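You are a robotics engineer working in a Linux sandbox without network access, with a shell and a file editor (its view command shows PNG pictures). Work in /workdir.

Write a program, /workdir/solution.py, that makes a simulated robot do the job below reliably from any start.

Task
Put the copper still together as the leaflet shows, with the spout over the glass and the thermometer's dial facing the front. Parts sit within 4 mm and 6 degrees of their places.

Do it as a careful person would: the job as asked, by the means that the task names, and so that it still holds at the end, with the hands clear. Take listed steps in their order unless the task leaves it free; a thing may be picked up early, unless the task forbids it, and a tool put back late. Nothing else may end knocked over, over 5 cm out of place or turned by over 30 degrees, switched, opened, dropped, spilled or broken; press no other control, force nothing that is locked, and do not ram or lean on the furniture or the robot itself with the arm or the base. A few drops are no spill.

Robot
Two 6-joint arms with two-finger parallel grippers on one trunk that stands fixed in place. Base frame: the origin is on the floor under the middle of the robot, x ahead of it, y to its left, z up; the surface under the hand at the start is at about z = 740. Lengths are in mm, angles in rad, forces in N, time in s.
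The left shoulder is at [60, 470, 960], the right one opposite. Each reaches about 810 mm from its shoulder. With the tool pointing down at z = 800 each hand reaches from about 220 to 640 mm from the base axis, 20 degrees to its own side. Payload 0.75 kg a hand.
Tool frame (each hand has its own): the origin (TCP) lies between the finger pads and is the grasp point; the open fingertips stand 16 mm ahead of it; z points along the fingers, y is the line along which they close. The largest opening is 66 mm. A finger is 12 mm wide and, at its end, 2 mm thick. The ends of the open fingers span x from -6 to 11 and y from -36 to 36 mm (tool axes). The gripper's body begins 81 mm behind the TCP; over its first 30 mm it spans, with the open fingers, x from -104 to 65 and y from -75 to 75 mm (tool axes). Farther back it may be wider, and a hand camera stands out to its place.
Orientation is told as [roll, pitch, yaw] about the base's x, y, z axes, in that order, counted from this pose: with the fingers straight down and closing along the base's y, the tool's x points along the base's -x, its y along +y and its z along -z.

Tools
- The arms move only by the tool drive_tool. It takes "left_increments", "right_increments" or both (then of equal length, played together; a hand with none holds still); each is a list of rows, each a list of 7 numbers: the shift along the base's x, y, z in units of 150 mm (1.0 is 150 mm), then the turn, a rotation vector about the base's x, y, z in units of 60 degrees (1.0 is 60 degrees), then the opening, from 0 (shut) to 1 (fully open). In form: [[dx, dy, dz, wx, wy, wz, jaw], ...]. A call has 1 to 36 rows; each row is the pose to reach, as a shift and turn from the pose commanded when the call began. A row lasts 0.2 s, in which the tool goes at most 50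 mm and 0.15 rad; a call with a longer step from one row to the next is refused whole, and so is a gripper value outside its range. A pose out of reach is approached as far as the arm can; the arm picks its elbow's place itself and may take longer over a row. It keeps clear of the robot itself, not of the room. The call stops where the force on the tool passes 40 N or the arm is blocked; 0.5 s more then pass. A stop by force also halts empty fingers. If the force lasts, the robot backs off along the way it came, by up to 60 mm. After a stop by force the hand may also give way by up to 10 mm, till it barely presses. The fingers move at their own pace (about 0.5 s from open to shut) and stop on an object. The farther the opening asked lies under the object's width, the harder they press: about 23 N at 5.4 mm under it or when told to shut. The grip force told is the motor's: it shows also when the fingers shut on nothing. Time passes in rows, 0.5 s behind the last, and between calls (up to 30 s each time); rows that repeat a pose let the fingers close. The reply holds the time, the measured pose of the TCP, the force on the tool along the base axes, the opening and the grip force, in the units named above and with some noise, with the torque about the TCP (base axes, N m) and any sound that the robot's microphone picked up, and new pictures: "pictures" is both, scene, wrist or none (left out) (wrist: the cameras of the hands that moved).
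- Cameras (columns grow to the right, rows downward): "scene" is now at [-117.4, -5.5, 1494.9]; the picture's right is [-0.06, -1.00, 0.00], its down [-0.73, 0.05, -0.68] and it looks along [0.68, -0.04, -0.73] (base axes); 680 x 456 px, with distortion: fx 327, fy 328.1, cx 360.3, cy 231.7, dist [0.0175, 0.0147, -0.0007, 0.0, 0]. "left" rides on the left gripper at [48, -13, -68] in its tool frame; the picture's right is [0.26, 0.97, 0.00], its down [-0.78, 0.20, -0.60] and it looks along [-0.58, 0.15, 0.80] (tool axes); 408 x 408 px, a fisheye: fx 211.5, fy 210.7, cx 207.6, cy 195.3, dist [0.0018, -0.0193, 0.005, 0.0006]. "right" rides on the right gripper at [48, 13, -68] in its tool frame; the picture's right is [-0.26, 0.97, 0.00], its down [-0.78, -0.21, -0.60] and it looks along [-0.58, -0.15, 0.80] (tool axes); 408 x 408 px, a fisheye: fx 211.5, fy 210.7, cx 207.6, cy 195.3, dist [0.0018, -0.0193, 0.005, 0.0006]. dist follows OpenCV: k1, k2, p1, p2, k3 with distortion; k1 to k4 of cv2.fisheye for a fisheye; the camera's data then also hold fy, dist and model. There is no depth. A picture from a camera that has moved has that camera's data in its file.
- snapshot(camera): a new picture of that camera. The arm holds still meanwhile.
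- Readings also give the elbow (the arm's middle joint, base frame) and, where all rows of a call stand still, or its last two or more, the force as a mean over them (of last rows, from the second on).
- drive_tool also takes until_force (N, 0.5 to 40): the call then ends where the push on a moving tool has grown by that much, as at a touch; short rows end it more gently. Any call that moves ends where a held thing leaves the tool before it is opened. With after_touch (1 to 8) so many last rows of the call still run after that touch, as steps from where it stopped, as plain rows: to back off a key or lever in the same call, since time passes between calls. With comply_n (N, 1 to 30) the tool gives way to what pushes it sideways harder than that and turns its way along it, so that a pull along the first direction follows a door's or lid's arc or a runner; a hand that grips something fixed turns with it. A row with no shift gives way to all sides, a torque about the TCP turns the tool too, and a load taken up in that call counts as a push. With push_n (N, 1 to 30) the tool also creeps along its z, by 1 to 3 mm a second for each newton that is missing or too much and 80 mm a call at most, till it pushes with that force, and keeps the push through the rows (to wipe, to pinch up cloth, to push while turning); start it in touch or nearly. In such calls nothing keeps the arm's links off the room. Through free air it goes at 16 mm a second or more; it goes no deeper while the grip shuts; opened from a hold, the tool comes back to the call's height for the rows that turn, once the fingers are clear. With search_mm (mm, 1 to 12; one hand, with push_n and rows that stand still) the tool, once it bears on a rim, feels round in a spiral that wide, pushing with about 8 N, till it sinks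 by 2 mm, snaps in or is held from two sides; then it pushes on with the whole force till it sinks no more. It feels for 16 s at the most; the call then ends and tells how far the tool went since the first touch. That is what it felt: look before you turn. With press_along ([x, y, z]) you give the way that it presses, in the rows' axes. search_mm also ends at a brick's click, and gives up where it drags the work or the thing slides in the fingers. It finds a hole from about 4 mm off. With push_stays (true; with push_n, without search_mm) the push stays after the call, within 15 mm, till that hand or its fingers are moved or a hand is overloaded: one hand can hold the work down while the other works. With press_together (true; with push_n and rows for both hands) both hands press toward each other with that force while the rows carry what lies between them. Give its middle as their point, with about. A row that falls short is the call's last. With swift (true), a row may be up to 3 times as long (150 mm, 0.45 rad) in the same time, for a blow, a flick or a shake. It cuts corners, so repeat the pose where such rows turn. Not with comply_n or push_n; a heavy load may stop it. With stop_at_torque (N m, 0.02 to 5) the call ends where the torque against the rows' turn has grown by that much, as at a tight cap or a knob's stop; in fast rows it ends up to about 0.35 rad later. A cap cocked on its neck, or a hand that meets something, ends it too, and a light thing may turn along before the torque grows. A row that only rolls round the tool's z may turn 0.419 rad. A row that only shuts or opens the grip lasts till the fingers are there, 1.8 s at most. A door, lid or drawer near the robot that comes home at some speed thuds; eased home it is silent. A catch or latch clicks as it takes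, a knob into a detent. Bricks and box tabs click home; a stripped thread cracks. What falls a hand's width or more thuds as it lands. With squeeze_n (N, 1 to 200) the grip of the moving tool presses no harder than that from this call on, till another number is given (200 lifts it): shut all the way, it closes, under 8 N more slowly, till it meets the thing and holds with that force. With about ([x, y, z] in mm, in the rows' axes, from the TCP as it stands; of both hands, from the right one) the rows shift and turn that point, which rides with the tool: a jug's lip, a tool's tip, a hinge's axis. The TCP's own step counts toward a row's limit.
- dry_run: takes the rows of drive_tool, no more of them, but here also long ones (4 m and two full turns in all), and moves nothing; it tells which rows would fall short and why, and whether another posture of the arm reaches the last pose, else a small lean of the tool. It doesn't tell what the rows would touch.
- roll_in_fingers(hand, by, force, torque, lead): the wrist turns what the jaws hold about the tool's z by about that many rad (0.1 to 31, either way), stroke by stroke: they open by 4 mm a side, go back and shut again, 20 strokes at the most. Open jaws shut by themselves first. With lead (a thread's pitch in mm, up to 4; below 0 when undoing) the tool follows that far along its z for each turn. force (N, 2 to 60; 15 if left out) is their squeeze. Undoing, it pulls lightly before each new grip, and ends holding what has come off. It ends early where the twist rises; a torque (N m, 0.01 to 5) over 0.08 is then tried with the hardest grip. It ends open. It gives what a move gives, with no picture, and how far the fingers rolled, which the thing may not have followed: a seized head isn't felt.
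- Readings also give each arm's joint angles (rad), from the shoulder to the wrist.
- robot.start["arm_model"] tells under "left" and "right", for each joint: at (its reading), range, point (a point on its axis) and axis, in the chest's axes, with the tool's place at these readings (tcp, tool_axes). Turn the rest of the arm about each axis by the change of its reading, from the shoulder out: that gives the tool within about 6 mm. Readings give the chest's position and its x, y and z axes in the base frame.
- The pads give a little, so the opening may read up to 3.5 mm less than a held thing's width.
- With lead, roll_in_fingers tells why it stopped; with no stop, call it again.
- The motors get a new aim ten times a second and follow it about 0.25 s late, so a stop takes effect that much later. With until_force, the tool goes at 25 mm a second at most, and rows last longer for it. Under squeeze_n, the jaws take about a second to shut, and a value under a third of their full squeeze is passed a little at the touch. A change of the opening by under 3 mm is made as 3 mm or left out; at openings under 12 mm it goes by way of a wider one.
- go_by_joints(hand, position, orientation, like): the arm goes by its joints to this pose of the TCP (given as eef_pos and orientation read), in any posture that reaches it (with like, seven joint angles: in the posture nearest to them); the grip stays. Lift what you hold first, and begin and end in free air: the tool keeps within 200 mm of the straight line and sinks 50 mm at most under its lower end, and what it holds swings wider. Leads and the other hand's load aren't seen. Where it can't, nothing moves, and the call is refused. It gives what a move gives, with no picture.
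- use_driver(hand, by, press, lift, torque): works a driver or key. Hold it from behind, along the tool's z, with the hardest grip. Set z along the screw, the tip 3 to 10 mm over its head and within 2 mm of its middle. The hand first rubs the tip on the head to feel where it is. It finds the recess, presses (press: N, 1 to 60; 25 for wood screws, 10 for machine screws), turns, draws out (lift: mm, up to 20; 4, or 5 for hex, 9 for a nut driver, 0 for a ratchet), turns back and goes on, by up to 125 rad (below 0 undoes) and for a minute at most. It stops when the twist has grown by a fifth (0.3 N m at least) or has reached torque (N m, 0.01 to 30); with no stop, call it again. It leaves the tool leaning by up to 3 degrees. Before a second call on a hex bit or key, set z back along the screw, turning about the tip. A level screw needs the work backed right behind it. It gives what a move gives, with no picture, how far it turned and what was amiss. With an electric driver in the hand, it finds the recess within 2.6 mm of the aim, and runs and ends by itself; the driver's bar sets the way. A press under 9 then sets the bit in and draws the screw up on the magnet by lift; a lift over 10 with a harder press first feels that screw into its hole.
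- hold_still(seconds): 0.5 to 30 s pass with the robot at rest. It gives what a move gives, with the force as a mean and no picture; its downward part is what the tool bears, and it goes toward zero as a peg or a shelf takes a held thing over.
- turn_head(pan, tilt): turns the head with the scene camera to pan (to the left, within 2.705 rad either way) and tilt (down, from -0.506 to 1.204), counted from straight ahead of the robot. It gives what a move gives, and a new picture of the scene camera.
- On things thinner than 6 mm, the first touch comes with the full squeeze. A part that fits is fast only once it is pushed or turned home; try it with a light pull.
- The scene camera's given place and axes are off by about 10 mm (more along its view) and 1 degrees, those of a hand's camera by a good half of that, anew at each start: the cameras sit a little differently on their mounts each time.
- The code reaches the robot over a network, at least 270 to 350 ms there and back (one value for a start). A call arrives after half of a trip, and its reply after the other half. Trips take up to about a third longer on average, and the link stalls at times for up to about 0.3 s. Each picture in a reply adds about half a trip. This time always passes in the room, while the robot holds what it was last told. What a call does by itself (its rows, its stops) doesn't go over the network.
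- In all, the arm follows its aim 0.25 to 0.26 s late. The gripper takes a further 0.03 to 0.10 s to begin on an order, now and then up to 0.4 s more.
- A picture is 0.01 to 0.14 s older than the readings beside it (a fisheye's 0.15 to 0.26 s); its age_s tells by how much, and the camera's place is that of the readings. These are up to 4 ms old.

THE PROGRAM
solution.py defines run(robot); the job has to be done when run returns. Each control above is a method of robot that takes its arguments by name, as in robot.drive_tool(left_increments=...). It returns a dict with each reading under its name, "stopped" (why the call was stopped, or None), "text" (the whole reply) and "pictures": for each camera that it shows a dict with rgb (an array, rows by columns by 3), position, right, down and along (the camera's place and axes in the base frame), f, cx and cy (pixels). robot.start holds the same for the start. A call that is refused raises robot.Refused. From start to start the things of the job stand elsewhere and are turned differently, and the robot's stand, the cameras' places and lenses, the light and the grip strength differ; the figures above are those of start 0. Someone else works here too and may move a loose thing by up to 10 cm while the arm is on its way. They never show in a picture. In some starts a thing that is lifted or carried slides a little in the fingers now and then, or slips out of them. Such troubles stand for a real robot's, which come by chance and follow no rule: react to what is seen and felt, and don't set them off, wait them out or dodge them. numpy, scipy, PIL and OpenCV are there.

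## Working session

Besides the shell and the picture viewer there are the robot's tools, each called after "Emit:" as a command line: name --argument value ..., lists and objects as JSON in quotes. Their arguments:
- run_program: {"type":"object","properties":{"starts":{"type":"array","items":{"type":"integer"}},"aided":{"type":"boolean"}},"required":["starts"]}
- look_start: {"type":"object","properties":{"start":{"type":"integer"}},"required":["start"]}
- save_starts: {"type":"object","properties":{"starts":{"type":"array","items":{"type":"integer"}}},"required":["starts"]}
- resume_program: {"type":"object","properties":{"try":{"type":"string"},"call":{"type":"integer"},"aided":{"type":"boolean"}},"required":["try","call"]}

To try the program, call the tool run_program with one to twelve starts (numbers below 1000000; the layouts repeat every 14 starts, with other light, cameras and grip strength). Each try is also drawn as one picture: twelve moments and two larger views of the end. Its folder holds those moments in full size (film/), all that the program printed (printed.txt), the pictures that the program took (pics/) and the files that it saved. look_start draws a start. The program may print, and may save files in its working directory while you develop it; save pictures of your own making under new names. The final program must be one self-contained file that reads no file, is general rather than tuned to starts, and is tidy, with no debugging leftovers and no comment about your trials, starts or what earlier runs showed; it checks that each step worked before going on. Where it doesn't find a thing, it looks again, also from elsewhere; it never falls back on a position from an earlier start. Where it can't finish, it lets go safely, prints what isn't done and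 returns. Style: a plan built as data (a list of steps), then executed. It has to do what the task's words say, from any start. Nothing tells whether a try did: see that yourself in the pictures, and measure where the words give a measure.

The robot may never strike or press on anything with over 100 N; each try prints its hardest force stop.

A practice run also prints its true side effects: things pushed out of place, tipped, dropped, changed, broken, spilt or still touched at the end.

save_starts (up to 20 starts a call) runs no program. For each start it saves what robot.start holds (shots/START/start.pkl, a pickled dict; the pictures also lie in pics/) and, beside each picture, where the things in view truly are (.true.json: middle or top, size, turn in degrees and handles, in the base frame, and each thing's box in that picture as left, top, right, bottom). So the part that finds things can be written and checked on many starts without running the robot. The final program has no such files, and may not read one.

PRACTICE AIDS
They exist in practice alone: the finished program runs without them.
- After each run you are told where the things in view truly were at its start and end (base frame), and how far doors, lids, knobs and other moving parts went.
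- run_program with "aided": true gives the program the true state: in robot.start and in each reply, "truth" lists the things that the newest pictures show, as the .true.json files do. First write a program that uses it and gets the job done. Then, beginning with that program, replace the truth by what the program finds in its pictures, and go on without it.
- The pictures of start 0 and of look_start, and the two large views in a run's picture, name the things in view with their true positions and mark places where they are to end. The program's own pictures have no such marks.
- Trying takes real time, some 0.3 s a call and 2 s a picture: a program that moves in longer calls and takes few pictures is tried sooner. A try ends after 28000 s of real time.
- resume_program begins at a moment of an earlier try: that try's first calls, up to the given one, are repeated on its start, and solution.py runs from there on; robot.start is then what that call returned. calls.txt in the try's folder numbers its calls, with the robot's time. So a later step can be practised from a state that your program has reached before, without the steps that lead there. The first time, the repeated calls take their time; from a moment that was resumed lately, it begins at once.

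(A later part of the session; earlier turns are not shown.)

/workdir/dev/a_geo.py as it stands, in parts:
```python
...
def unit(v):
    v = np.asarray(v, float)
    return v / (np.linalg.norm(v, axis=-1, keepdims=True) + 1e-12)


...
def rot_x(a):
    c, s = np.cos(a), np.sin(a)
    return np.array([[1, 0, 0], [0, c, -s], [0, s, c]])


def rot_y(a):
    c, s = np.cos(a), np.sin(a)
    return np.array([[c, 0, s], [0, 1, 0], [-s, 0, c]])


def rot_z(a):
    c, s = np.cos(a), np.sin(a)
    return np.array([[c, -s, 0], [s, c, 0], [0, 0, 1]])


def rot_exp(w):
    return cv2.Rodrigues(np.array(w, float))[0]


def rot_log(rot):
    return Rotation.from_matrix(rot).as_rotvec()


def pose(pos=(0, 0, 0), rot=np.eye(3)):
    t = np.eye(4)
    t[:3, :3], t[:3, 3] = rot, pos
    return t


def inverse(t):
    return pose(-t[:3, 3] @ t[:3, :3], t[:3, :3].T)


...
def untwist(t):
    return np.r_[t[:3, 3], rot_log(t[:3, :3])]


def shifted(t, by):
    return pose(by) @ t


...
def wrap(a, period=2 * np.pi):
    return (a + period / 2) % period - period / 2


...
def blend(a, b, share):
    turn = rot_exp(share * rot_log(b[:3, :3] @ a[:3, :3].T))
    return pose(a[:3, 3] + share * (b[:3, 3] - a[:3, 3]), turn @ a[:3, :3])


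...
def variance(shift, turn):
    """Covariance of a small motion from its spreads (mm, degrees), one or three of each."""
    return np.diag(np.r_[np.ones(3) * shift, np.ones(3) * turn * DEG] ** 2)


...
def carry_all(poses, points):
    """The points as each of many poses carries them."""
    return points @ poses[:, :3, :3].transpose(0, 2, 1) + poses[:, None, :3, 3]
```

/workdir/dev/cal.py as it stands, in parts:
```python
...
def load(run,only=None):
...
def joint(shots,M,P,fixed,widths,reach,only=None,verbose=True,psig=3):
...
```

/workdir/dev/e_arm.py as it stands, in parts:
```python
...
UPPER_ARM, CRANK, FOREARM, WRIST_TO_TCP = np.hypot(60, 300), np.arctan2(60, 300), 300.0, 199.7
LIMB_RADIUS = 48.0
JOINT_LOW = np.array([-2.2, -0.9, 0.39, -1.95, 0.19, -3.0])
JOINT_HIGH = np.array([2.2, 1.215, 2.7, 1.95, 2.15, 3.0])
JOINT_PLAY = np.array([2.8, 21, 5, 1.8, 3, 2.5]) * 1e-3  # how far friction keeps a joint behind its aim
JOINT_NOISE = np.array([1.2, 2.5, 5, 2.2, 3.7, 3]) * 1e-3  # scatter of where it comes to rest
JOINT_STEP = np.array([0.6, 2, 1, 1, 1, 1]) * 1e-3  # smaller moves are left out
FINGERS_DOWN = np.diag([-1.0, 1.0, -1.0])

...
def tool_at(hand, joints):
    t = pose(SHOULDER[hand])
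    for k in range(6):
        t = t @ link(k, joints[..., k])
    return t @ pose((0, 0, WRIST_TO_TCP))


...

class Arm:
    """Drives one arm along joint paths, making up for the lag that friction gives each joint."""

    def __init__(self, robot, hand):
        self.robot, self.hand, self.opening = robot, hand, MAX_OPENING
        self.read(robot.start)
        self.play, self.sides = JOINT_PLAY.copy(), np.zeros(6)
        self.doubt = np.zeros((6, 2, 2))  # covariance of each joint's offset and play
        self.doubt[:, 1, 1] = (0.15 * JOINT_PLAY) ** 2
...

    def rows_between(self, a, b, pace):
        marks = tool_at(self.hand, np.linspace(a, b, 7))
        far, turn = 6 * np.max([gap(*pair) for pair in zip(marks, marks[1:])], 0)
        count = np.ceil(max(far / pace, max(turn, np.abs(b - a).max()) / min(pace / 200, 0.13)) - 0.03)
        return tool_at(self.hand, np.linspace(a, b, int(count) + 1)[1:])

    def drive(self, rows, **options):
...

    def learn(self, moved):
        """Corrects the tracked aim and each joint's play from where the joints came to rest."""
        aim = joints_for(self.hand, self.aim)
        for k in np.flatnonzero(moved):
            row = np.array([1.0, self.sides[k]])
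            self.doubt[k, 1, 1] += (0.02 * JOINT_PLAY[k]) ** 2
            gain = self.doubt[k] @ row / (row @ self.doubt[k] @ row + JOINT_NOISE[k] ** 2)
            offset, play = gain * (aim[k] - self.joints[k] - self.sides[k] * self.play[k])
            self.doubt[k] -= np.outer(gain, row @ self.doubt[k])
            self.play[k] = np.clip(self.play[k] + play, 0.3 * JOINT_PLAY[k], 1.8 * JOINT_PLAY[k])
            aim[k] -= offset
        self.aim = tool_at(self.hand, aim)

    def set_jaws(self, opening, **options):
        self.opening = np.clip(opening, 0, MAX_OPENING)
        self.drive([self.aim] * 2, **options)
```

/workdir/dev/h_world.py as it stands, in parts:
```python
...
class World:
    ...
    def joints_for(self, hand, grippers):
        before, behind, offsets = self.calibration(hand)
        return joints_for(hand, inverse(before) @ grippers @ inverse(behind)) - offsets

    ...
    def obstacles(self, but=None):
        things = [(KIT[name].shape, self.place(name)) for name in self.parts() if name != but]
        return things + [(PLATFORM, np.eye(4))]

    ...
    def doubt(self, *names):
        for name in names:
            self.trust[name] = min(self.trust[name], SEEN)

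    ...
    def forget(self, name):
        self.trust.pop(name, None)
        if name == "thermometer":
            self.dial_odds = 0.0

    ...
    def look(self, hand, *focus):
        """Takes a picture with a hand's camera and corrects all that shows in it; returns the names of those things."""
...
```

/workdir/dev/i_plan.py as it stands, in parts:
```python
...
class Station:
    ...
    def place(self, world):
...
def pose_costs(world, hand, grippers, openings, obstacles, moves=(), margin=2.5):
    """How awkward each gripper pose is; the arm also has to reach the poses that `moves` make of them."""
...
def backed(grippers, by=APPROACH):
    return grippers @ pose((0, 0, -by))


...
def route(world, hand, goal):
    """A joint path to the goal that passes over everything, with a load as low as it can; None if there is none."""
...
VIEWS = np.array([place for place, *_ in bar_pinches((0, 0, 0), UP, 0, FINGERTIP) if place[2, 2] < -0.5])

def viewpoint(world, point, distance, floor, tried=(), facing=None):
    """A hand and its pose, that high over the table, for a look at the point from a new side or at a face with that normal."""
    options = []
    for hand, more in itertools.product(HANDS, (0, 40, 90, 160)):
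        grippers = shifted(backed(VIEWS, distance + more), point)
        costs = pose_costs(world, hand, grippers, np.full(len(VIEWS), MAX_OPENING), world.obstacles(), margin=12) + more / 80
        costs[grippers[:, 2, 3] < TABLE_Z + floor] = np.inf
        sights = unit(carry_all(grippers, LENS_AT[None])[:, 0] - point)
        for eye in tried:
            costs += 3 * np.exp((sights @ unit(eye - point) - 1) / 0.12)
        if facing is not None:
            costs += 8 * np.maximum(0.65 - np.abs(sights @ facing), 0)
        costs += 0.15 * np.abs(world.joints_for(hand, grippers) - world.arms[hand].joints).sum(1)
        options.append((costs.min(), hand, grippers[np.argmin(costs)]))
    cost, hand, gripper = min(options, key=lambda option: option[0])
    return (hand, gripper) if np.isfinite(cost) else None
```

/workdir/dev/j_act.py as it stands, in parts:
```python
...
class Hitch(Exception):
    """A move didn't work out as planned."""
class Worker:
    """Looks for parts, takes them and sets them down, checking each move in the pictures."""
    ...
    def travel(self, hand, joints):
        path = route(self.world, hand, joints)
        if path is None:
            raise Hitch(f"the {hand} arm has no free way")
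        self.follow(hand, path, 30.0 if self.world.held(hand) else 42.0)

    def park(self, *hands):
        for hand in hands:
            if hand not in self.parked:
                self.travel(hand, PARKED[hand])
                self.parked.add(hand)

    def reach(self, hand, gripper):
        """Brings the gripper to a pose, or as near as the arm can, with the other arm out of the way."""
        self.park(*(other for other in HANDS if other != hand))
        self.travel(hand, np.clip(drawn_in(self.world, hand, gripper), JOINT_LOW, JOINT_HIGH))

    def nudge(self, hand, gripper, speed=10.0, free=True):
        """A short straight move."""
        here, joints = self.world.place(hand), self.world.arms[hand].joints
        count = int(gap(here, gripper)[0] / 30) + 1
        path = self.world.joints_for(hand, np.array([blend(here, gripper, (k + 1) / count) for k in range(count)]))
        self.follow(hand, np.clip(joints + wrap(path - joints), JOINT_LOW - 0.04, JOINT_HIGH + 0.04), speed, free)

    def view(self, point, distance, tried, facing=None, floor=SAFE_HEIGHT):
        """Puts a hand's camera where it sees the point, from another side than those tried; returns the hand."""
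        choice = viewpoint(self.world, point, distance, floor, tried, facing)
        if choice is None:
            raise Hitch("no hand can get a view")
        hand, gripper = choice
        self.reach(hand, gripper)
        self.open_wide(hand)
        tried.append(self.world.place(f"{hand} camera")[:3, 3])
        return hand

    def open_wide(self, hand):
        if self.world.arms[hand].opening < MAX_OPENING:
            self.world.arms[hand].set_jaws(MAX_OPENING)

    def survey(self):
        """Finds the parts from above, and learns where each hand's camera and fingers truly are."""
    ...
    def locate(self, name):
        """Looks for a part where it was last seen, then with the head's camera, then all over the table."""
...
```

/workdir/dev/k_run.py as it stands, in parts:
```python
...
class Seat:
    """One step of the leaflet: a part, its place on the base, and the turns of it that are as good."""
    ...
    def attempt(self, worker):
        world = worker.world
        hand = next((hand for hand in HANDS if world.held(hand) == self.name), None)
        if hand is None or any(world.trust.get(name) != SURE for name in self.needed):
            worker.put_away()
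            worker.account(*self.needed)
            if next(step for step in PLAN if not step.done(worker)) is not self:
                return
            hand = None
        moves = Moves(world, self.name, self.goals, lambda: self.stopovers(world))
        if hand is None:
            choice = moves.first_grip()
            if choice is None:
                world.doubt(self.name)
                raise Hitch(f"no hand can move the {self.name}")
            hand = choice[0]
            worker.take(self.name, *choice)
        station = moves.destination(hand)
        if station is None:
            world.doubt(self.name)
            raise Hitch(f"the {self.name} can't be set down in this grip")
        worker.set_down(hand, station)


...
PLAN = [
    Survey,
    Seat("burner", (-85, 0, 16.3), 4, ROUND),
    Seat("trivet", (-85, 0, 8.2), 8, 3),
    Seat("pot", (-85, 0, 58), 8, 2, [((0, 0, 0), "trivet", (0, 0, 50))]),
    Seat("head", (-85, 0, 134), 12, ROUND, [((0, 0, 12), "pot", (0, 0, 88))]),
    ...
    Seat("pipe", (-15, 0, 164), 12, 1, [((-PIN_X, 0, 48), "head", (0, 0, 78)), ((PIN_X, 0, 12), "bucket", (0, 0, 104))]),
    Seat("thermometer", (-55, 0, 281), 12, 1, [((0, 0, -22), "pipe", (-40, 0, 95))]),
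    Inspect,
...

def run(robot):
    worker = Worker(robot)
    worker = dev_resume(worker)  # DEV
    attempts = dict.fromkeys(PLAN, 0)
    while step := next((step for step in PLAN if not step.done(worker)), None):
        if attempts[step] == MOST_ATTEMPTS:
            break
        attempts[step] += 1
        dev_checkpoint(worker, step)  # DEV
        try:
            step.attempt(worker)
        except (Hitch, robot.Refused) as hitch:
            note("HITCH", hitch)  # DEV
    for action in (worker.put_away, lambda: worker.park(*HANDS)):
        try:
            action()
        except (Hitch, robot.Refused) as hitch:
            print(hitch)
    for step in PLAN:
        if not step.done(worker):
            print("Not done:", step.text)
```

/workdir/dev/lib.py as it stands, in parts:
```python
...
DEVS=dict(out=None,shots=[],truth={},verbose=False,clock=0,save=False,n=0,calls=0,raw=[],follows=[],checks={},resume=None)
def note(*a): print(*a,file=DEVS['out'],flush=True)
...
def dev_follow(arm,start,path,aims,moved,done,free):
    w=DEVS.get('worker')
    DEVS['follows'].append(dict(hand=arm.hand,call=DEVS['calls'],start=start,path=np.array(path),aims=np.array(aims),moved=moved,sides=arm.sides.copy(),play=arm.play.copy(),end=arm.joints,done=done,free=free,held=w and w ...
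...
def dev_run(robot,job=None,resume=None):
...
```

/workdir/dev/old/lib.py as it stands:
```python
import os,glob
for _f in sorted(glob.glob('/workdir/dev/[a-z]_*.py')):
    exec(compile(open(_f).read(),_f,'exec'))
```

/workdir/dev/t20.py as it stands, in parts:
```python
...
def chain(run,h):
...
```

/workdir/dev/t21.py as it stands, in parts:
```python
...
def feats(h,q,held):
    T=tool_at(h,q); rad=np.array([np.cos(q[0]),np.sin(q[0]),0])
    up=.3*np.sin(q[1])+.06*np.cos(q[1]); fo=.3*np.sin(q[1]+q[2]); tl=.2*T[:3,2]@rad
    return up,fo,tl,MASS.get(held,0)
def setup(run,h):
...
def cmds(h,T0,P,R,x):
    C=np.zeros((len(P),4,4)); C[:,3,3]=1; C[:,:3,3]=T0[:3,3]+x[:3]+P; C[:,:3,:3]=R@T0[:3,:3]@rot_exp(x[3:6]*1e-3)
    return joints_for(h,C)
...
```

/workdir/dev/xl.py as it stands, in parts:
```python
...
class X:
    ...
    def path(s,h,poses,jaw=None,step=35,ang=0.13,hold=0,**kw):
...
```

```bash
cd /workdir/dev; cat > t22.py <<'E'
from t21 import *
RUNS=[('015_start33','left'),('015_start29','left'),('015_start29','right'),('014_start8','left'),('014_start10','left'),('014_start10','right'),('015_start33','right')]
if __name__=='__main__':
  for run,h in RUNS[:6]:
    T0,out,P,R,ends,use,Q=setup(run,h)
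    M=[]
    for o in out:
        f=o['f']
        if f and f['free'] and np.abs(f['path'][-1]-f['start']).max()<.3:
            M.append((tool_at(h,f['end'])-tool_at(h,f['path'][-1]))[:3,3])
    M=np.array(M); print(run,h,len(M),'miss rms',np.sqrt((M**2).mean(0)),'lat90',np.percentile(np.hypot(M[:,0],M[:,1]),90).round(1))
  run,h=RUNS[0]; T0,out,P,R,ends,use,Q=setup(run,h)
  x=np.r_[-.1,.9,7.5,15.4,-12.7,1.6]; qc=cmds(h,T0,P,R,x)[ends]
  for i,(o,q,c) in enumerate(zip(out,Q,qc)):
    if 140<o['n']<260:
        up,fo,tl,m=feats(h,q,o['held']); e=(c-q)*1e3; e[1]+=6+60*up+24*fo+5*tl+3*m*(up+fo+tl); e[2]+=4+13*fo+17*tl+3*m*(fo+tl)
        print(o['n'],f"dt {o['clock']-out[i-1]['clock']:.0f} dq {(q-Q[i-1])[1:3]*1e3} e {e[1:3]} q3 {q[2]:.2f}",'' if use[i] else 'touch' if o['f'] else 'jaw',o['held'] or '',np.array(o['force']))
E
python t22.py | sed 's/  */ /g'
```

```text
015_start33 left 55 miss rms [1.5 1.2 3.9] lat90 2.8
015_start29 left 27 miss rms [1.5 1.3 4.3] lat90 3.2
015_start29 right 25 miss rms [1.6 0.9 5.8] lat90 2.8
014_start8 left 40 miss rms [1.5 1.6 3.2] lat90 3.4
014_start10 left 35 miss rms [1.3 1.7 5.3] lat90 3.1
014_start10 right 40 miss rms [1.2 1.4 5. ] lat90 2.8
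141 dt 7 dq [-78.8 101.7] e [20.6 11.6] q3 2.03 [1.1 0.5 3. ]
143 dt 10 dq [ 74.4 -118.5] e [21.8 4.8] q3 1.91 [0.5 0.4 2.5]
144 dt 1 dq [0.6 2.8] e [21.2 1.9] q3 1.92 jaw [1. 0.6 2.8]
146 dt 3 dq [73.4 82. ] e [20.4 12.9] q3 2.00 [ 1.6 -0.5 2.8]
148 dt 2 dq [60.5 30.7] e [23.4 9.1] q3 2.03 [1.7 0. 1.5]
150 dt 2 dq [0.9 0.4] e [22.5 8.7] q3 2.03 jaw [0.6 1.4 6.3]
151 dt 2 dq [-88.3 -6.7] e [-18.6 -6. ] q3 2.02 burner [-0.2 -0.1 -5.3]
153 dt 8 dq [ 359.5 -901.2] e [23.5 -7.1] q3 1.12 jaw burner [-7.8 4.6 -0.3]
154 dt 5 dq [ 342.1 -452. ] e [ 35.5 -12.9] q3 0.67 burner [ 1.3 -2.8 1.8]
156 dt 2 dq [-1. 17.4] e [-13.3 10.2] q3 0.69 burner [ 7.2 -12.1 -1.6]
158 dt 2 dq [-1. 11.2] e [-18.8 8. ] q3 0.70 burner [ 6.1 -9.6 -2.9]
160 dt 2 dq [10.5 4.6] e [26.3 22.1] q3 0.70 touch burner [ 0.8 -2.5 9.9]
162 dt 2 dq [ 0.8 15.8] e [25.5 6.2] q3 0.72 jaw burner [ 2.5 -2.4 2. ]
163 dt 2 dq [-61.2 -10.4] e [-20.8 0.7] q3 0.71 [ 4.7 -9.4 -2.8]
165 dt 6 dq [-52.7 -97.5] e [ 33. -15.1] q3 0.61 [ 4.2 -1.6 2.8]
166 dt 1 dq [4.1 0.6] e [ 29. -15.7] q3 0.61 jaw [-12.4 3.9 -1.2]
168 dt 3 dq [ -5.2 163.6] e [27.2 -3.8] q3 0.78 [ 3. -0.8 2.3]
170 dt 3 dq [46.2 -3.2] e [28.7 -0.5] q3 0.77 [-2.1 1.5 2.4]
172 dt 2 dq [5.7 3.8] e [25.4 -3.8] q3 0.78 touch [-9.4 4.3 0.8]
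174 dt 2 dq [ 4.3 11.4] e [19.6 8. ] q3 0.79 touch [-6.6 2.5 1.5]
176 dt 2 dq [ 5. -21.7] e [-27.2 7.9] q3 0.77 touch [ 2. -0.8 -2.7]
177 dt 1 dq [-3.8 5.8] e [-23.4 2.2] q3 0.77 jaw [12.6 -6.2 0.1]
178 dt 2 dq [-16.2 -55.3] e [-29.9 -7.8] q3 0.72 trivet [-0.1 -0.3 -5.6]
180 dt 6 dq [-227.4 372.3] e [22.5 7.5] q3 1.09 trivet [ 0.7 -1.2 0.7]
182 dt 2 dq [41.2 0.6] e [19.5 5.7] q3 1.09 trivet [ 0.6 -0.3 -0.1]
184 dt 3 dq [13.9 23.3] e [27.4 8.5] q3 1.11 touch trivet [-2.8 4.8 6.4]
186 dt 2 dq [ 6.2 -2.1] e [21.2 10.6] q3 1.11 jaw trivet [-3.6 5.6 1.1]
187 dt 2 dq [-77.8 -2.9] e [-17.7 -14.4] q3 1.11 [ 0.4 0.7 -3.2]
189 dt 4 dq [-612.9 782.1] e [-17.5 14.5] q3 1.89 [ 6.3 -4.4 0.7]
190 dt 2 dq [-5.6 6.2] e [-12. 8.3] q3 1.90 jaw [ 5.8 -2.9 -2.1]
192 dt 3 dq [157.3 29.8] e [19.5 14.5] q3 1.93 [ 1.3 -1.5 3.2]
194 dt 2 dq [60.1 0.8] e [25.5 -3.7] q3 1.93 [-2.7 1.2 1.7]
196 dt 2 dq [0.1 0.1] e [25.4 -3.8] q3 1.93 jaw [-2. 1.3 8.4]
197 dt 2 dq [-65.7 -20.5] e [-21.3 -10. ] q3 1.91 pot [-0.4 0.2 -7.4]
199 dt 7 dq [ 264.1 -772.1] e [ 26. -10.7] q3 1.13 jaw pot [-8.2 7.4 -5.2]
200 dt 5 dq [ 229.7 -267.7] e [16.6 30. ] q3 0.87 pot [ 1.6 -1. -0.2]
202 dt 2 dq [-30.2 74.6] e [-28.3 8.4] q3 0.94 pot [ 7.9 -11.5 -3.3]
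204 dt 2 dq [-2.7 29.3] e [-28. 21.3] q3 0.97 touch pot [ 8.4 -11.7 -1.5]
206 dt 2 dq [ -3. -21.9] e [-28.7 7.8] q3 0.95 pot [ 1.8 -1.9 -5.7]
207 dt 1 dq [-7.1 4.1] e [-24.5 3. ] q3 0.95 pot [ 6.5 -11.8 -3.4]
209 dt 3 dq [ 6.7 35.5] e [19.7 25.9] q3 0.99 touch pot [ 2.6 -4.3 5.5]
211 dt 2 dq [-1.8 8.6] e [21.4 17.2] q3 1.00 jaw pot [ 1.7 -2.3 2. ]
212 dt 2 dq [-66.3 -23.9] e [-23.2 0.2] q3 0.97 [ 1.6 -2.1 -3.6]
214 dt 10 dq [ 260.8 -384.8] e [13.3 7.8] q3 0.59 jaw [-2.1 1.5 0.8]
215 dt 2 dq [ 9.7 36.2] e [ 5.2 21.7] q3 0.62 [ 6.4 -0.7 2.3]
216 dt 1 dq [ 3.6 -4.1] e [ 1.6 25.8] q3 0.62 jaw [-5.5 0.7 0.1]
218 dt 3 dq [-63.3 233.5] e [-22.8 5.8] q3 0.85 [14.7 -1.9 -1.5]
220 dt 2 dq [28. 46.2] e [27.6 7.3] q3 0.90 [ 3.8 -0.1 3. ]
222 dt 2 dq [13.4 -4.3] e [27.5 -8.9] q3 0.90 touch [-11.9 0.9 1. ]
224 dt 2 dq [1. 0.4] e [26.5 -9.2] q3 0.90 jaw [-6.9 0.2 2.2]
225 dt 2 dq [-31.1 -42. ] e [-23.9 -9.8] q3 0.85 head [-0.3 -0.8 -5.6]
227 dt 8 dq [-151.8 -183.5] e [31. -5.3] q3 0.67 head [-2.3 4.3 -1.1]
229 dt 2 dq [-30.2 112.7] e [-14.9 -7.8] q3 0.78 head [ 7.2 -13.6 1. ]
231 dt 2 dq [5.1 6. ] e [22.8 2.5] q3 0.79 head [-1.5 5.1 -1.1]
233 dt 3 dq [-7.5 45.4] e [-20.7 26.7] q3 0.83 touch head [ 4.7 -9.8 0.1]
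235 dt 2 dq [ -2.2 -31.2] e [-13.7 -6.8] q3 0.80 head [-1.2 2.8 -4.8]
236 dt 1 dq [ 15.8 -32.5] e [25.7 -7.8] q3 0.77 head [-5.3 11.3 -4.8]
238 dt 3 dq [-33.5 85.5] e [52.9 5.1] q3 0.86 touch head [ 2.7 -5.4 20. ]
240 dt 2 dq [ 10.7 -21.9] e [43.9 0.3] q3 0.83 head [-5.5 10.2 7.4]
241 dt 1 dq [ 15.4 -41.1] e [ 26.5 -10.1] q3 0.79 head [-6.3 12.2 -5. ]
243 dt 3 dq [-22.9 57.7] e [-1.7 18.9] q3 0.85 touch head [ 4.2 -8.8 6.2]
245 dt 2 dq [ -0.9 -37.3] e [2.6 6. ] q3 0.81 head [-3. 3.9 -2.8]
246 dt 1 dq [ 31. -25.2] e [18.7 6.2] q3 0.79 head [-6.3 12. -4. ]
248 dt 2 dq [-1.1 1. ] e [-29.9 16.4] q3 0.79 head [ 7.3 -13.5 0.7]
250 dt 3 dq [-35.5 73.6] e [ 0.7 20.8] q3 0.86 touch head [ 4.1 -9.2 8.2]
252 dt 2 dq [-3. -6.2] e [ 5.8 -9.3] q3 0.86 head [-4. 7.2 -3.9]
253 dt 1 dq [ 21.8 -42.8] e [ 27.5 -15.9] q3 0.81 head [-5.9 12. -4.2]
255 dt 3 dq [-20.3 57.1] e [43.9 21.8] q3 0.87 touch head [ 1.9 -7.1 18.2]
257 dt 2 dq [ 5.3 -12.4] e [40.7 -0.5] q3 0.86 head [-6. 11.9 3.9]
258 dt 2 dq [ 7.2 -20.6] e [24.1 -5.1] q3 0.84 head [-5.1 11.8 -3.8]
```

```bash
cd /workdir/dev; cat > t23.py <<'E'
from t22 import *
D=[]
for run,h in RUNS:
    T0,out,P,R,ends,use,Q=setup(run,h)
    if use.sum()<8: continue
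    Fe=np.array([feats(h,q,o['held']) for q,o in zip(Q,out)])
    side=np.zeros((len(out),6)); last=np.zeros((len(out),6)); big=np.zeros(len(out))
    for i,o in enumerate(out):
        f=o['f']
        if f and f['free']:
            seg=f['path'][-1]-(f['path'][-2] if len(f['path'])>1 else f['start']); tot=f['end']-f['start']
            ok=(np.abs(seg)>.004)&((len(f['path'])>1)&(np.abs(seg)>.03)|(tot*np.sign(seg)>.003)); side[i]=np.sign(seg)*ok; last[i]=np.abs(seg); big[i]=np.abs(f['path'][-1]-f['start']).max()>.3
    D.append(dict(run=run,h=h,T0=T0,P=P[ends],R=R[ends],Q=Q,Fe=Fe,side=side,last=last,big=big,out=out))
def e_of(d,c0): return wrap(cmds(d['h'],d['T0'],d['P'],d['R'],c0)-d['Q'])*1e3
def pred(d,g):
    up,fo,tl,m=d['Fe'].T; s=d['side']; e=s*(g[:6]+d['big'][:,None]*g[6:12])
    e[:,1]+=-(g[12]*up+g[13]*fo+g[14]*tl+g[15]*m*(up+fo+tl)+g[16])+s[:,1]*g[17]*(up+fo+tl-.5)
    e[:,2]+=-(g[18]*fo+g[19]*tl+g[20]*m*(fo+tl)+g[21])+s[:,2]*g[22]*(fo+tl-.3)
    e[:,4]+=-(g[23]*tl+g[24]*m*tl+g[25])
    return e
W=1/np.array([1.5,3.5,5,3,4.5,4])
def res(x):
    return np.concatenate([((e_of(d,x[26+6*i:32+6*i])-pred(d,x))*W)[d['side']!=0] for i,d in enumerate(D)])
x=np.r_[JOINT_PLAY*1e3,np.zeros(20),np.tile([0,0,8,0,-12,0],len(D))]
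x=least_squares(res,x,loss='soft_l1',max_nfev=20).x
print('play',x[:6],'big',x[6:12],'\nq2',x[12:18],'q3',x[18:23],'q5',x[23:26])
for i,d in enumerate(D):
    c0=x[26+6*i:32+6*i]; r=e_of(d,c0)-pred(d,x); s=d['side']; C=d['T0'][:3,:3]@rot_exp(c0[3:]*1e-3)
    f=lambda m:np.array([np.sqrt(np.mean(r[m[:,k],k]**2)) for k in range(6)])
    print(d['run'],d['h'],'c0',c0,'cmd rot',rot_log(C@FINGERS_DOWN)*1e3,'\n   small',f((s!=0)&(d['big'][:,None]==0)),'big',f((s!=0)&(d['big'][:,None]==1)),'dplay',(r*s).sum(0)/(s*s).sum(0),'bias',(r*s*s).sum(0)/(s*s).sum(0))
    q0=joints_for(d['h'],d['T0']); print('   e0',(cmds(d['h'],d['T0'],np.zeros((1,3)),np.eye(3)[None],c0)[0]-q0)*1e3,'sag0',pred(dict(Fe=np.array([feats(d['h'],q0,None)]),side=np.zeros((1,6)),big=np.zeros(1)),x)[0])
pickle.dump((D,x),open('/tmp/armfit.pkl','wb'))
E
time python t23.py | sed 's/  */ /g'
```

```text
play [ 3.2 21.4 8.8 3.4 6.1 3.5] big [-0.6 -0.1 -0.2 1.6 -1.3 0.1] 
q2 [63.2 15.9 13.5 3.5 7.9 16.1] q3 [24.1 -1. 2.7 -0.4 -0.7] q5 [26.3 1. -0.7]
015_start33 left c0 [ -0.3 0.8 8.1 14.7 -12.4 -0. ] cmd rot [-5.7 -5.4 0. ] 
 small [1.8 4.4 7.4 3.6 4.8 3.1] big [ 1. 4.4 10.3 7.4 6.1 8.2] dplay [ 0.1 0.5 -0.9 -0.8 -1.3 -0. ] bias [-0.4 -0.1 0.3 0.1 0.6 0.2]
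 e0 [ 0.7 -14.4 -8.1 0.2 3.3 0.7] sag0 [ 0. -19. -6.8 0. 0.7 0. ]
015_start29 left c0 [ -0.9 0.3 8.6 16.3 -12.7 0.7] cmd rot [-9.3 -5.7 -2.7] 
 small [1.4 2.6 3.6 3.3 4.1 2.6] big [0.4 1.1 4.4 4.2 3.5 2.8] dplay [-0.5 0.8 -0.7 -0.7 -0.4 0.2] bias [-0.6 -0.7 -0.5 0.5 -0.2 0. ]
 e0 [ -0.9 -15.9 -6.6 -0.5 1.8 -0.2] sag0 [ 0. -20.4 -6.8 0. 0.7 0. ]
015_start29 right c0 [ 0.4 -0.5 10. 14.8 -18. 0.6] cmd rot [-5.8 -9. -2.7] 
 small [0.8 2.6 5.7 3.4 4.4 4.4] big [0.5 2.7 2.8 6.5 2.5 5.8] dplay [ 0.2 -1.3 -1.6 1.9 0.5 0.5] bias [-0.2 0.2 -0.6 0.5 -0.9 0.3]
 e0 [ -0.3 -17.7 -6. 0.1 0.4 0.4] sag0 [ 0. -23.3 -6.8 0. 0.7 0. ]
014_start8 left c0 [ -1. 0.8 7.7 16. -11. -0.3] cmd rot [-5. -4. -0.8] 
 small [1.6 2.5 4.9 2.8 4.2 3.6] big [5.4 2.9 5.2 5.6 5.3 4.6] dplay [ 1.1 -0.3 -0. 0.2 0.5 0.6] bias [ 1.5 -0.1 -0.2 -0.3 0.3 0.1]
 e0 [ 0. -19. 0.6 -1.5 -0.9 -0.1] sag0 [ 0. -20. -6.8 0. 0.7 0. ]
014_start10 left c0 [ 0.2 0.1 7.7 13.2 -15.6 0.7] cmd rot [-4.2 -6.6 -2.8] 
 small [2.2 4.2 8.3 1.7 5.6 2.5] big [ 6.3 7.1 11.3 2.1 6. 5.9] dplay [ 0.2 0.7 0.5 0.2 -0.5 -0.7] bias [ 0.4 -0. -1.1 0.2 -0.2 -0.4]
 e0 [ 0.4 -14.5 -6.2 0.3 0.2 1.1] sag0 [ 0. -19.4 -6.8 0. 0.7 0. ]
014_start10 right c0 [ -0.5 -0.5 10.6 -18.2 -14. -0.4] cmd rot [ 6.2 -5. 0.4] 
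 small [4.5 2.9 5.3 3.4 4.4 2.3] big [1. 6.6 8.1 3.6 7.1 3.5] dplay [-1.6 -0.6 1.8 0.2 1.3 0.1] bias [-0.8 0.5 0.6 1.1 -0.4 0. ]
 e0 [ 0.3 -17.9 -7.6 -0.2 2.6 -0.1] sag0 [ 0. -23.3 -6.8 0. 0.7 0. ]
015_start33 right c0 [ -1.9 0.7 7.1 -21.5 -8.9 -1.4] cmd rot [12.5 -3.9 3.4] 
 small [nan nan 3.4 nan 1.5 nan] big [1.4 3.3 6.4 4.4 5.3 4.8] dplay [-1.4 0.6 -0. -0. -0.7 0.2] bias [ 1.4 1.4 -0. 0.9 0.7 -0.6]
 e0 [ 3.4 -15.2 -2.8 3.1 -5. 2.4] sag0 [ 0. -20. -6.7 0. 0.7 0. ]
numpy/_core/fromnumeric.py:3860: RuntimeWarning: Mean of empty slice.
  return _methods._mean(a, axis=axis, dtype=dtype,
numpy/_core/_methods.py:144: RuntimeWarning: invalid value encountered in scalar divide
  ret = ret.dtype.type(ret / rcount)

real	0m2.488s
user	0m2.407s
sys	0m0.071s
```

```bash
cd /workdir/dev; cat > t24.py <<'E'
from t22 import *
D,x=pickle.load(open('/tmp/armfit.pkl','rb'))
PLAY=np.array([3.0,21.4,8,3.4,5.5,3.5])*1e-3
def lag(h,q,side,play,use_sag=1):
    up,fo,tl,_=feats(h,q,None); e=side*play
    e[1]+=1e-3*(side[1]*16*(up+fo+tl-.5)-(63*up+15*(fo+tl)+8)); e[2]-=1e-3*24*fo; e[4]-=1e-3*26*tl
    return e
def replay(d,noise,walk,walk0,load,cart=None,pw=.02):
    h=d['h']; T0=d['T0']; q0=joints_for(h,T0); aim=tool_at(h,q0+lag(h,q0,np.zeros(6),PLAY)); play=PLAY.copy()
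    cov=np.diag(np.r_[np.full(6,.005),.15*PLAY]**2); P0,R0=np.zeros(3),np.eye(3); prev=q0; held=None; errs=[]
    for i,o in enumerate(d['out']):
        aim=pose(aim[:3,3]+d['P'][i]-P0,d['R'][i]@R0.T@aim[:3,:3]); P0,R0=d['P'][i],d['R'][i]
        q=d['Q'][i]; s=d['side'][i]
        cov[:6,:6]+=np.eye(6)*min(walk*np.abs(q-prev).max()+walk0,.01)**2; prev=q; cov[6:,6:]+=np.diag((pw*PLAY)**2)
        if o['held']!=held: v=np.array([0,1,.5,0,.1,0])*load; cov[:6,:6]+=np.outer(v,v); held=o['held']
        if not s.any(): continue
        qa=joints_for(h,aim); r=wrap(qa-lag(h,q,s,play)-q)*(s!=0)
        if not d['big'][i]: errs.append(untwist(pose(-tool_at(h,q)[:3,3])@tool_at(h,q+r)@pose(rot=tool_at(h,q)[:3,:3].T)))
        N=np.diag(noise**2)
        if cart is not None:
            T=tool_at(h,q); J=np.array([untwist(inverse(T)@tool_at(h,q+1e-5*e))/1e-5 for e in np.eye(6)]).T; Ji=np.linalg.inv(J); N=N+Ji@np.diag(cart**2)@Ji.T
        k=np.flatnonzero(s); H=np.c_[np.eye(6),np.diag(s)][k]; N=N*(1+d['big'][i])
        K=cov@H.T@np.linalg.inv(H@cov@H.T+N[np.ix_(k,k)]); st=K@r[k]; cov=cov-K@H@cov
        aim=tool_at(h,qa-st[:6]); play=np.clip(play+st[6:],.3*PLAY,1.8*PLAY)
    return np.array(errs).reshape(-1,6)
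N0=np.array([1.2,2.5,5,2.2,3.7,3])*1e-3
for name,kw in dict(a=(N0,.02,.0007,.005),b=(N0,.005,.0005,.005),c=(N0,.002,.0003,.005),d=(N0,.005,.0005,0),e=(N0,.002,.001,.005),f=(N0*.6,.003,.0005,.005,np.array([.5,.5,.5,.003,.003,.003])),g=(N0,.001,.0001,.005),h=(N0,.003,.0005,.005,None,.05)).items():
    E=np.concatenate([replay(d,*kw) for d in D]); print(name,len(E),(np.sqrt((E**2).mean(0))*(1,1,1,1e3,1e3,1e3)).round(2).tolist(),np.percentile(np.hypot(E[:,0],E[:,1]),[50,90,98]))
E
time python t24.py | sed 's/  */ /g'
```

```text
a 210 [1.04, 1.02, 3.45, 5.58, 5.16, 2.73] [0.9 2.2 3.6]
b 210 [0.99, 0.96, 3.35, 5.3, 5.03, 2.64] [0.9 2.2 3.2]
c 210 [0.96, 0.94, 3.2, 5.07, 4.81, 2.66] [0.9 2.2 3.3]
d 210 [1.0, 0.98, 3.31, 5.39, 4.96, 2.55] [0.9 2.3 3.4]
e 210 [0.96, 0.93, 3.23, 5.08, 4.82, 2.68] [0.9 2.2 3.4]
f 210 [0.92, 0.89, 3.06, 4.89, 4.43, 2.61] [0.9 2.1 3. ]
g 210 [1.0, 1.02, 3.21, 5.1, 4.81, 2.69] [1. 2.3 3.3]
h 210 [1.0, 0.97, 3.43, 5.47, 5.13, 2.72] [0.9 2.3 3.6]
real	0m2.578s
user	0m2.532s
sys	0m0.046s
```

```bash
cd /workdir/dev; grep -n "STOP" ../runs/015_start33/out.txt ../runs/014_start8/out.txt | cut -c1-420; cat > t25.py <<'E'
from t20 import *
np.set_printoptions(precision=2,suppress=True,linewidth=200)
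for run in ('015_start33','014_start8'):
    raw,fol=pickle.load(open(f'/workdir/runs/{run}/raw.pkl','rb')); R={r[0]:r for r in raw}
    bad=[i for i,f in enumerate(fol) if not f['done']][:2]
    for i in bad:
        f=fol[i]; print(run,f['call'],f['hand'],'start',f['start'],'\n path',f['path'][:6],'\n end',f['end'],R[f['call']][3][f['hand']+'_joint angles'],R[f['call']][3]['stopped'],R[f['call']][3][f['hand']+'_contact_force'],len(R[f['call']][2][f['hand']+'_increments']))
E
python t25.py
```

```text
../runs/015_start33/out.txt:107:STOP right None ['right hand out of reach, approached as far as the arm can: row 22 (row 22: the arm is stretched; short by 3.0 mm and 0.052 rad)']
../runs/014_start8/out.txt:153:STOP right stopped in row 31 (right hand): the arm was blocked; the commanded pose is now the measured one []
../runs/014_start8/out.txt:156:STOP right None ['right hand out of reach, approached as far as the arm can: row 2 (row 2: joint 3, 5 at its end (1 is at the shoulder); short by 4.0 mm and 0.0 rad)']
../runs/014_start8/out.txt:159:STOP right None ['right hand out of reach, approached as far as the arm can: row 2 (row 2: joint 3, 5 at its end (1 is at the shoulder); short by 5.0 mm and 0.0 rad)']
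../runs/014_start8/out.txt:162:STOP right None ['right hand out of reach, approached as far as the arm can: row 2 (row 2: joint 3, 5 at its end (1 is at the shoulder); short by 4.0 mm and 0.0 rad)']
../runs/014_start8/out.txt:165:STOP right None ['right hand out of reach, approached as far as the arm can: row 2 (row 2: joint 3, 5 at its end (1 is at the shoulder); short by 6.0 mm and 0.0 rad)']
../runs/014_start8/out.txt:168:STOP right None ['right hand out of reach, approached as far as the arm can: row 2 (row 2: joint 5 at its end (1 is at the shoulder); short by 4.0 mm and 0.0 rad)']
../runs/014_start8/out.txt:304:STOP left None ['left hand out of reach, approached as far as the arm can: row 8 (row 8: the arm is stretched; short by 9.0 mm and 0.052 rad)']
015_start33 118 right start [0.18 0.98 0.54 0.08 1.54 2.65] 
 path [[ 0.18  0.87  0.75  0.08  1.44  2.65]
 [ 0.12  0.88  0.73  0.19  1.47  2.01]
 [ 0.06  0.9   0.7   0.31  1.51  1.39]
 [-0.    0.92  0.66  0.42  1.55  0.78]
 [-0.06  0.95  0.64  0.53  1.57  0.17]
 [-0.12  0.95  0.68  0.65  1.55 -0.46]] 
 end [-0.03  1.13  0.27  0.51  1.79  0.7 ] [-0.031, 1.124, 0.0, 0.272, 0.51, 1.789, 0.695] None [-6.7, 0.1, 0.7] 30
014_start8 178 right start [-0.19  1.22  0.2   0.73  1.85 -1.53] 
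 path [[-0.19  0.93  0.68  0.71  1.7  -1.66]
 [-0.22  0.88  0.67  0.65  1.72 -1.53]
 [-0.26  0.83  0.66  0.59  1.75 -1.4 ]
 [-0.3   0.78  0.66  0.53  1.78 -1.29]
 [-0.34  0.73  0.65  0.47  1.81 -1.18]
 [-0.38  0.69  0.66  0.41  1.84 -1.08]] 
 end [-0.56  0.63  0.35 -0.08  2.05 -0.66] [-0.56, 0.77, 0.0, 0.066, -0.094, 2.197, -0.681] stopped in row 31 (right hand): the arm was blocked; the commanded pose is now the measured one [-4.4, 2.9, -6.8] 31
014_start8 179 right start [-0.56  0.63  0.35 -0.08  2.05 -0.66] 
 path [[-0.56  0.47  0.64 -0.08  1.93 -0.65]
 [-0.57  0.46  0.64 -0.07  1.94 -0.65]
 [-0.57  0.45  0.66 -0.06  1.94 -0.65]
 [-0.58  0.37  0.8  -0.05  1.9  -0.64]
 [-0.58  0.28  0.94 -0.04  1.85 -0.63]
 [-0.59  0.19  1.09 -0.02  1.8  -0.62]] 
 end [-0.56  0.63  0.34 -0.08  2.06 -0.66] [-0.559, 0.764, 0.0, 0.07, -0.093, 2.194, -0.679] None [-5.2, 3.0, -7.5] 19
```

```bash
cd /workdir/dev; cat > t26.py <<'E'
from t22 import *
D,x0=pickle.load(open('/tmp/armfit.pkl','rb'))
def jac(h,q):
    T=tool_at(h,q+1e-4*np.eye(7,6,-1)); return np.c_[T[1:,:3,3]-T[0,:3,3],Rotation.from_matrix(T[0,:3,:3].T@T[1:,:3,:3]).as_rotvec()].T/1e-4
for d in D: d['L']=-np.array([jac(d['h'],q)[2] for q in d['Q']])/1000
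def e_of(d,c0): return wrap(cmds(d['h'],d['T0'],d['P'],d['R'],c0)-d['Q'])*1e3
def pred(d,g):
    up,fo,tl,m=d['Fe'].T; s=d['side']; L=d['L']; e=s*g[:6]-L*(g[6:12]+g[12]*m[:,None])
    e[:,1]+=-(g[13]*up+g[14])+s[:,1]*g[15]*(L[:,1]-.5)
    return e
W=1/np.array([1.5,3.5,5,3,4.5,4])
def res(x): return np.r_[np.concatenate([((e_of(d,x[16+6*i:22+6*i])-pred(d,x))*W)[d['side']!=0] for i,d in enumerate(D)]),x[[6,11]]]
x=np.r_[JOINT_PLAY*1e3,np.zeros(10),x0[26:]]
r=least_squares(res,x,loss='soft_l1',max_nfev=20); x=r.x
print(r.cost,x[:6],x[6:12],x[12:16]); print(x[16:].reshape(-1,6))
E
python t26.py
```

```text
559.1255099730774 [ 3.2 21.4  8.5  3.2  5.8  3.7] [-0.  16.1 17.  41.8 21.3 -0. ] [ 3.4 47.6  7.6 16.1]
[[ -0.4   0.8   7.8  14.7 -12.5   0.2]
 [ -0.9   0.4   8.3  16.4 -12.6   1. ]
 [  0.4  -0.4   9.9  15.1 -18.3   0.5]
 [ -1.    0.8   7.4  15.9 -11.   -0.2]
 [  0.1   0.1   7.5  13.2 -15.5   0.7]
 [ -0.6  -0.3  10.3 -18.2 -14.1  -0.8]
 [ -1.9   0.6   6.8 -21.1  -9.2  -1.2]]
```

```bash
cd /workdir/dev; python - <<'E'
s=open('e_arm.py').read()
s=s.replace('''JOINT_LOW = np.array([-2.2, -0.9, 0.39, -1.95, 0.19, -3.0])''','''JOINT_LOW = np.array([-2.2, -0.9, 0.42, -1.95, 0.19, -3.0])''')
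s=s.replace('''JOINT_PLAY = np.array([2.8, 21, 5, 1.8, 3, 2.5]) * 1e-3  # how far friction keeps a joint behind its aim
JOINT_NOISE = np.array([1.2, 2.5, 5, 2.2, 3.7, 3]) * 1e-3  # scatter of where it comes to rest
JOINT_STEP = np.array([0.6, 2, 1, 1, 1, 1]) * 1e-3  # smaller moves are left out
''','''JOINT_PLAY = np.array([3.1, 21.4, 8.3, 3.2, 5.6, 3.5]) * 1e-3  # how far friction keeps a joint behind its aim
JOINT_SAG = np.array([0, 16, 17, 35, 21, 0]) * 1e-6  # how far weight bends it for each mm of the hand's lever
JOINT_NOISE = np.array([1.0, 2.2, 3.5, 1.8, 2.5, 2.0]) * 1e-3  # scatter of where it comes to rest
JOINT_STEP = np.array([0.6, 2, 1, 1, 1, 1]) * 1e-3  # smaller moves don't count as a change of direction
''')
i=s.index('class Arm:'); j=s.index('    def rows_between')
s=s[:i]+'''def stray(a, b):
    """How one or many poses `b` differ from `a`: the shift in the base's axes and the turn in the tool's."""
    return np.concatenate([b[..., :3, 3] - a[:3, 3], rot_log(a[:3, :3].T @ b[..., :3, :3])], -1)


def jacobian(hand, joints):
    return stray(tool_at(hand, joints), tool_at(hand, joints + 1e-4 * np.eye(6))).T / 1e-4


class Arm:
    """Drives one arm along joint paths, making up for the lag that friction and weight give each joint."""

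    def __init__(self, robot, hand):
        self.robot, self.hand, self.opening = robot, hand, MAX_OPENING
        self.read(robot.start)
        self.play, self.sides = JOINT_PLAY.copy(), np.zeros(6)
        self.aim = tool_at(hand, self.aim_for(self.joints))
        self.doubt = np.diag(np.r_[np.zeros(6), 0.12 * JOINT_PLAY] ** 2)  # covariance of the aim and of each joint's play
        self.doubt[:6, :6] = variance(4, 1)

    def read(self, reply):
        roll, pitch, yaw = reply[f"{self.hand}_orientation"]
        self.tool = pose(reply[f"{self.hand}_eef_pos"], rot_z(yaw) @ rot_y(pitch) @ rot_x(roll) @ FINGERS_DOWN)
        self.joints, self.width = joints_for(self.hand, self.tool), reply[f"{self.hand}_width"]
        self.overstretched = reply[f"{self.hand}_joint angles"][3] < CRANK
        self.reply = reply  # DEV

    def aim_for(self, joints):
        """What the joints have to be told so as to come to rest at these angles."""
        levers = -jacobian(self.hand, joints)[2]
        lag = self.sides * self.play - JOINT_SAG * levers
        lag[1] += 16e-6 * self.sides[1] * (levers[1] - 500) - 0.0147 * np.sin(joints[1] + CRANK) - 0.0076
        return joints + lag

    def forget_aim(self):
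        self.aim = self.tool
        self.doubt[:6, :6] += variance(12, 2)

    def follow(self, path, speed=30.0, free=True, **options):
        """Goes through the joint angles of `path` at `speed` mm a row; tells whether nothing stopped it."""
        start, aims, paces = self.joints, [joints_for(self.hand, self.aim)], []
        for last, joints in zip([start, *path], path):
            self.sides = np.where(np.abs(joints - last) > JOINT_STEP, np.sign(joints - last), self.sides)
            aims += [self.aim_for(last), self.aim_for(joints)]
            paces += [40.0, speed]
        rows = [row for a, b, pace in zip(aims, aims[1:], paces) for row in self.rows_between(a, b, pace)]
        done = self.drive([*rows, tool_at(self.hand, aims[-1])], **options)
        dev_follow(self, start, path, aims, None, done, free)  # DEV
        if done and free:
            self.learn(self.joints - start, path[-1] - last)
        return done

'''+s[j:]
i=s.index('    def learn'); j=s.index('    def set_jaws')
s=s[:i]+'''    def learn(self, way, last_leg):
        """Corrects the tracked aim and each joint's play from where the joints came to rest."""
        far = np.abs(way).max()
        sliding = np.where(far > 0.3, np.abs(last_leg) > 0.02, way * self.sides > 0.003)
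        noise = np.where(sliding, JOINT_NOISE * (1 + min(far, 0.5)), self.play)
        lever = jacobian(self.hand, self.joints)
        rows = np.c_[np.eye(6), -lever * self.sides * sliding]
        self.doubt[:6, :6] += variance(0.2 + min(far, 1), 0.03 + 0.1 * min(far, 1))
        gain = self.doubt @ rows.T @ np.linalg.inv(rows @ self.doubt @ rows.T + lever * noise ** 2 @ lever.T + variance(0.5, 0.17))
        step = gain @ stray(self.aim, tool_at(self.hand, self.aim_for(self.joints)))
        self.doubt -= gain @ rows @ self.doubt
        self.aim = pose(self.aim[:3, 3] + step[:3], self.aim[:3, :3] @ rot_exp(step[3:6]))
        self.play = np.clip(self.play + step[6:], 0.4 * JOINT_PLAY, 1.6 * JOINT_PLAY)

    def bend_elbow(self):
        """Brings the elbow back when it has swung through straight."""
        roll, pitch, yaw = Rotation.from_matrix(self.tool[:3, :3] @ FINGERS_DOWN).as_euler("xyz")
        self.read(self.robot.go_by_joints(hand=self.hand, position=self.tool[:3, 3].tolist(), orientation=[roll, pitch, yaw],
                                          like=np.insert(self.joints, 2, 0).tolist()))
        self.forget_aim()

'''+s[j:]
s=s.replace('''        self.drive([self.aim] * 2, **options)''','''        self.drive([self.aim] * 2, **options)
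        self.doubt[2, 2] += 1.5 ** 2''')
s=s.replace('''        start, aims, paces = self.joints,''','''        if self.overstretched:
            self.bend_elbow()
        start, aims, paces = self.joints,''')
open('e_arm.py','w').write(s)

s=open('i_plan.py').read()
i=s.index('def viewpoint')
s=s[:i]+'''def viewpoints(world, point, distance, floor, tried=(), facing=None):
    """Hands and their poses, that high over the table, for a look at the point from a new side or at a face with that normal."""
    options = []
    for hand, more in itertools.product(HANDS, (0, 40, 90, 160)):
        grippers = shifted(backed(VIEWS, distance + more), point)
        costs = pose_costs(world, hand, grippers, np.full(len(VIEWS), MAX_OPENING), world.obstacles(), margin=12) + more / 80
        costs[grippers[:, 2, 3] < TABLE_Z + floor] = np.inf
        sights = unit(carry_all(grippers, LENS_AT[None])[:, 0] - point)
        for eye in tried:
            costs += 3 * np.exp((sights @ unit(eye - point) - 1) / 0.12)
        if facing is not None:
            costs += 8 * np.maximum(0.65 - np.abs(sights @ facing), 0)
        costs += 0.15 * np.abs(world.joints_for(hand, grippers) - world.arms[hand].joints).sum(1)
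        options += [(costs[k], hand, grippers[k]) for k in np.argsort(costs)[:12:4] if np.isfinite(costs[k])]
    return [option[1:] for option in sorted(options, key=lambda option: option[0])]
'''
open('i_plan.py','w').write(s)

s=open('j_act.py').read()
s=s.replace('''        choice = viewpoint(self.world, point, distance, floor, tried, facing)
        if choice is None:
            raise Hitch("no hand can get a view")
        hand, gripper = choice
        self.reach(hand, gripper)
        self.open_wide(hand)
        tried.append(self.world.place(f"{hand} camera")[:3, 3])
        return hand
''','''        for hand, gripper in viewpoints(self.world, point, distance, floor, tried, facing):
            if route(self.world, hand, self.world.joints_for(hand, gripper)):
                self.reach(hand, gripper)
                self.open_wide(hand)
                tried.append(self.world.place(f"{hand} camera")[:3, 3])
                return hand
        raise Hitch("no hand can get a view")
''')
open('j_act.py','w').write(s)
s=open('k_run.py').read()
s=s.replace("if next(step for step in PLAN if not step.done(worker)) is not self:","if next_step(worker) is not self:")
s=s.replace("while step := next((step for step in PLAN if not step.done(worker)), None):","while step := next_step(worker):")
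s=s.replace('''def run(robot):''','''def next_step(worker):
    return next((step for step in PLAN if not step.done(worker)), None)


def run(robot):''')
s=s.replace('''Seat("thermometer", (-55, 0, 281), 12, 1, [((0, 0, -22), "pipe", (-40, 0, 95))])''','''Seat("thermometer", (-55, 0, 280), 13, 1, [((0, 0, -21), "pipe", (-40, 0, 95))])''')
open('k_run.py','w').write(s)
E
cat > t27.py <<'E'
from t22 import *
# replay the real Arm filter on recorded commands
class R0:
    def __init__(s,st): s.start=st
for run,h in RUNS[:6]:
    T0,out=chain(run,h); st=pickle.load(open(f'/workdir/runs/{run}/start.pkl','rb')); a=Arm(R0(st),h); P0,Rr=np.zeros(3),np.eye(3); E=[]
    for o in out:
        a.aim=pose(a.aim[:3,3]+o['P'][-1]-P0,o['R'][-1]@Rr.T@a.aim[:3,:3]); P0,Rr=o['P'][-1],o['R'][-1]; a.joints=joints_for(h,o['T']); f=o['f']
        if f is None: a.doubt[2,2]+=2; continue
        a.sides=f['sides']; way=a.joints-f['start']; leg=f['path'][-1]-(f['path'][-2] if len(f['path'])>1 else f['start'])
        if f['free']:
            if np.abs(way).max()<.3 and (way*a.sides>.003)[1:3].all(): E.append(stray(a.aim,tool_at(h,a.aim_for(a.joints))))
            a.learn(way,leg)
    E=np.array(E); print(run,h,len(E),(np.sqrt((E**2).mean(0))*(1,1,1,1e3,1e3,1e3)),a.play*1e3)
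E
python t27.py
```

```text
015_start33 left 37 [1.3 1.2 5.  4.4 8.2 3.6] [ 2.8 24.3  7.2  2.8  5.   3.1]
015_start29 left 22 [1.1 0.7 2.2 4.  5.2 3.5] [ 2.8 23.   7.7  2.9  5.7  3.5]
015_start29 right 24 [1.  1.  4.2 2.8 8.  3.5] [ 3.1 19.4  7.5  3.2  5.6  3.5]
014_start8 left 33 [1.  1.  2.4 5.6 4.2 3.9] [ 2.7 22.3  7.7  3.1  5.7  3.1]
014_start10 left 29 [1.2 1.  3.2 4.  6.1 2.8] [ 2.6 23.1  8.5  3.2  5.4  3.4]
014_start10 right 28 [0.9 1.1 3.9 5.8 6.6 2.9] [ 2.8 21.2  8.8  2.9  5.8  3.4]
```

```bash
cd /workdir/dev; cat > job1.py <<'E'
from lib import *
import lib
def job(robot):
    k=Worker(robot); DEVS['worker']=k; w=k.world
    k.survey()
    for n in ('holder','pipe','bucket','glass'):
        try: k.locate(n)
        except Hitch as e: note('HITCH',e)
    w.forget('thermometer'); c=np.array(DEVS['truth']['thermometer']['centre']); tried=[]
    perch=(w.place('holder')@PERCHES['thermometer'])[:3,3]
    for p,d,fl,tr in [(perch*(1,1,0)+(0,0,740),190,SAFE_HEIGHT,[])]+[(c,78,SAFE_HEIGHT,tried)]*3+[(c,78,50,tried)]*3:
        try:
            h=k.view(p,d,tr,None,fl); w.look(h); note('THERMO',w.picture.n,d,fl)
        except Hitch as e: note('HITCH',e)
    rng=np.random.default_rng(int(c[0]))
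    note('PRECISION',DEVS['calls'])
    for h,s in (('right',-1),('left',1)):
        for _ in range(2):
            x,y=rng.uniform(330,480),s*rng.uniform(0,120); g=pose((x,y,TABLE_Z+rng.uniform(170,230)),rot_z(np.arctan2(y-s*470,x-60))@rot_y(-rng.uniform(5,30)*DEG)@FINGERS_DOWN@rot_z(rng.uniform(-1,1)))
            try:
                k.reach(h,g)
                for dz in (-20,-28,-38,-20,-20,-30,-40): k.nudge(h,shifted(g,(0,0,dz)),4.0 if dz<-25 else 10.)
            except Hitch as e: note('HITCH',e)
    if DEVS['truth']['thermometer']['tilt']==0:
        a=w.arms['left']; q=np.array([0.,0.55,.6,0,1.9,0]); k.travel('left',q)
        for q3 in (.3,.2,.2):
            q=np.array([0.,.85-q3/2,q3,0,2.19,0]); T=tool_at('left',q); T[:3,3]+=12*unit(T[:3,3]-WRIST_TO_TCP*T[:3,2]-SHOULDER['left'])
            a.drive([blend(a.aim,T,.5),T,T]); note('stretch',a.reply['left_joint angles'])
        a.overstretched=True
        try: k.park('left')
        except Hitch as e: note('HITCH',e)
        note('after',a.reply['left_joint angles'])
E
cat > ../solution.py <<'E'
import sys
sys.path.insert(0,'/workdir/dev')
import lib,job1
def run(robot):
    lib.dev_run(robot,job1.job)
E
python -c "import job1"
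```

```text
(no output)
```

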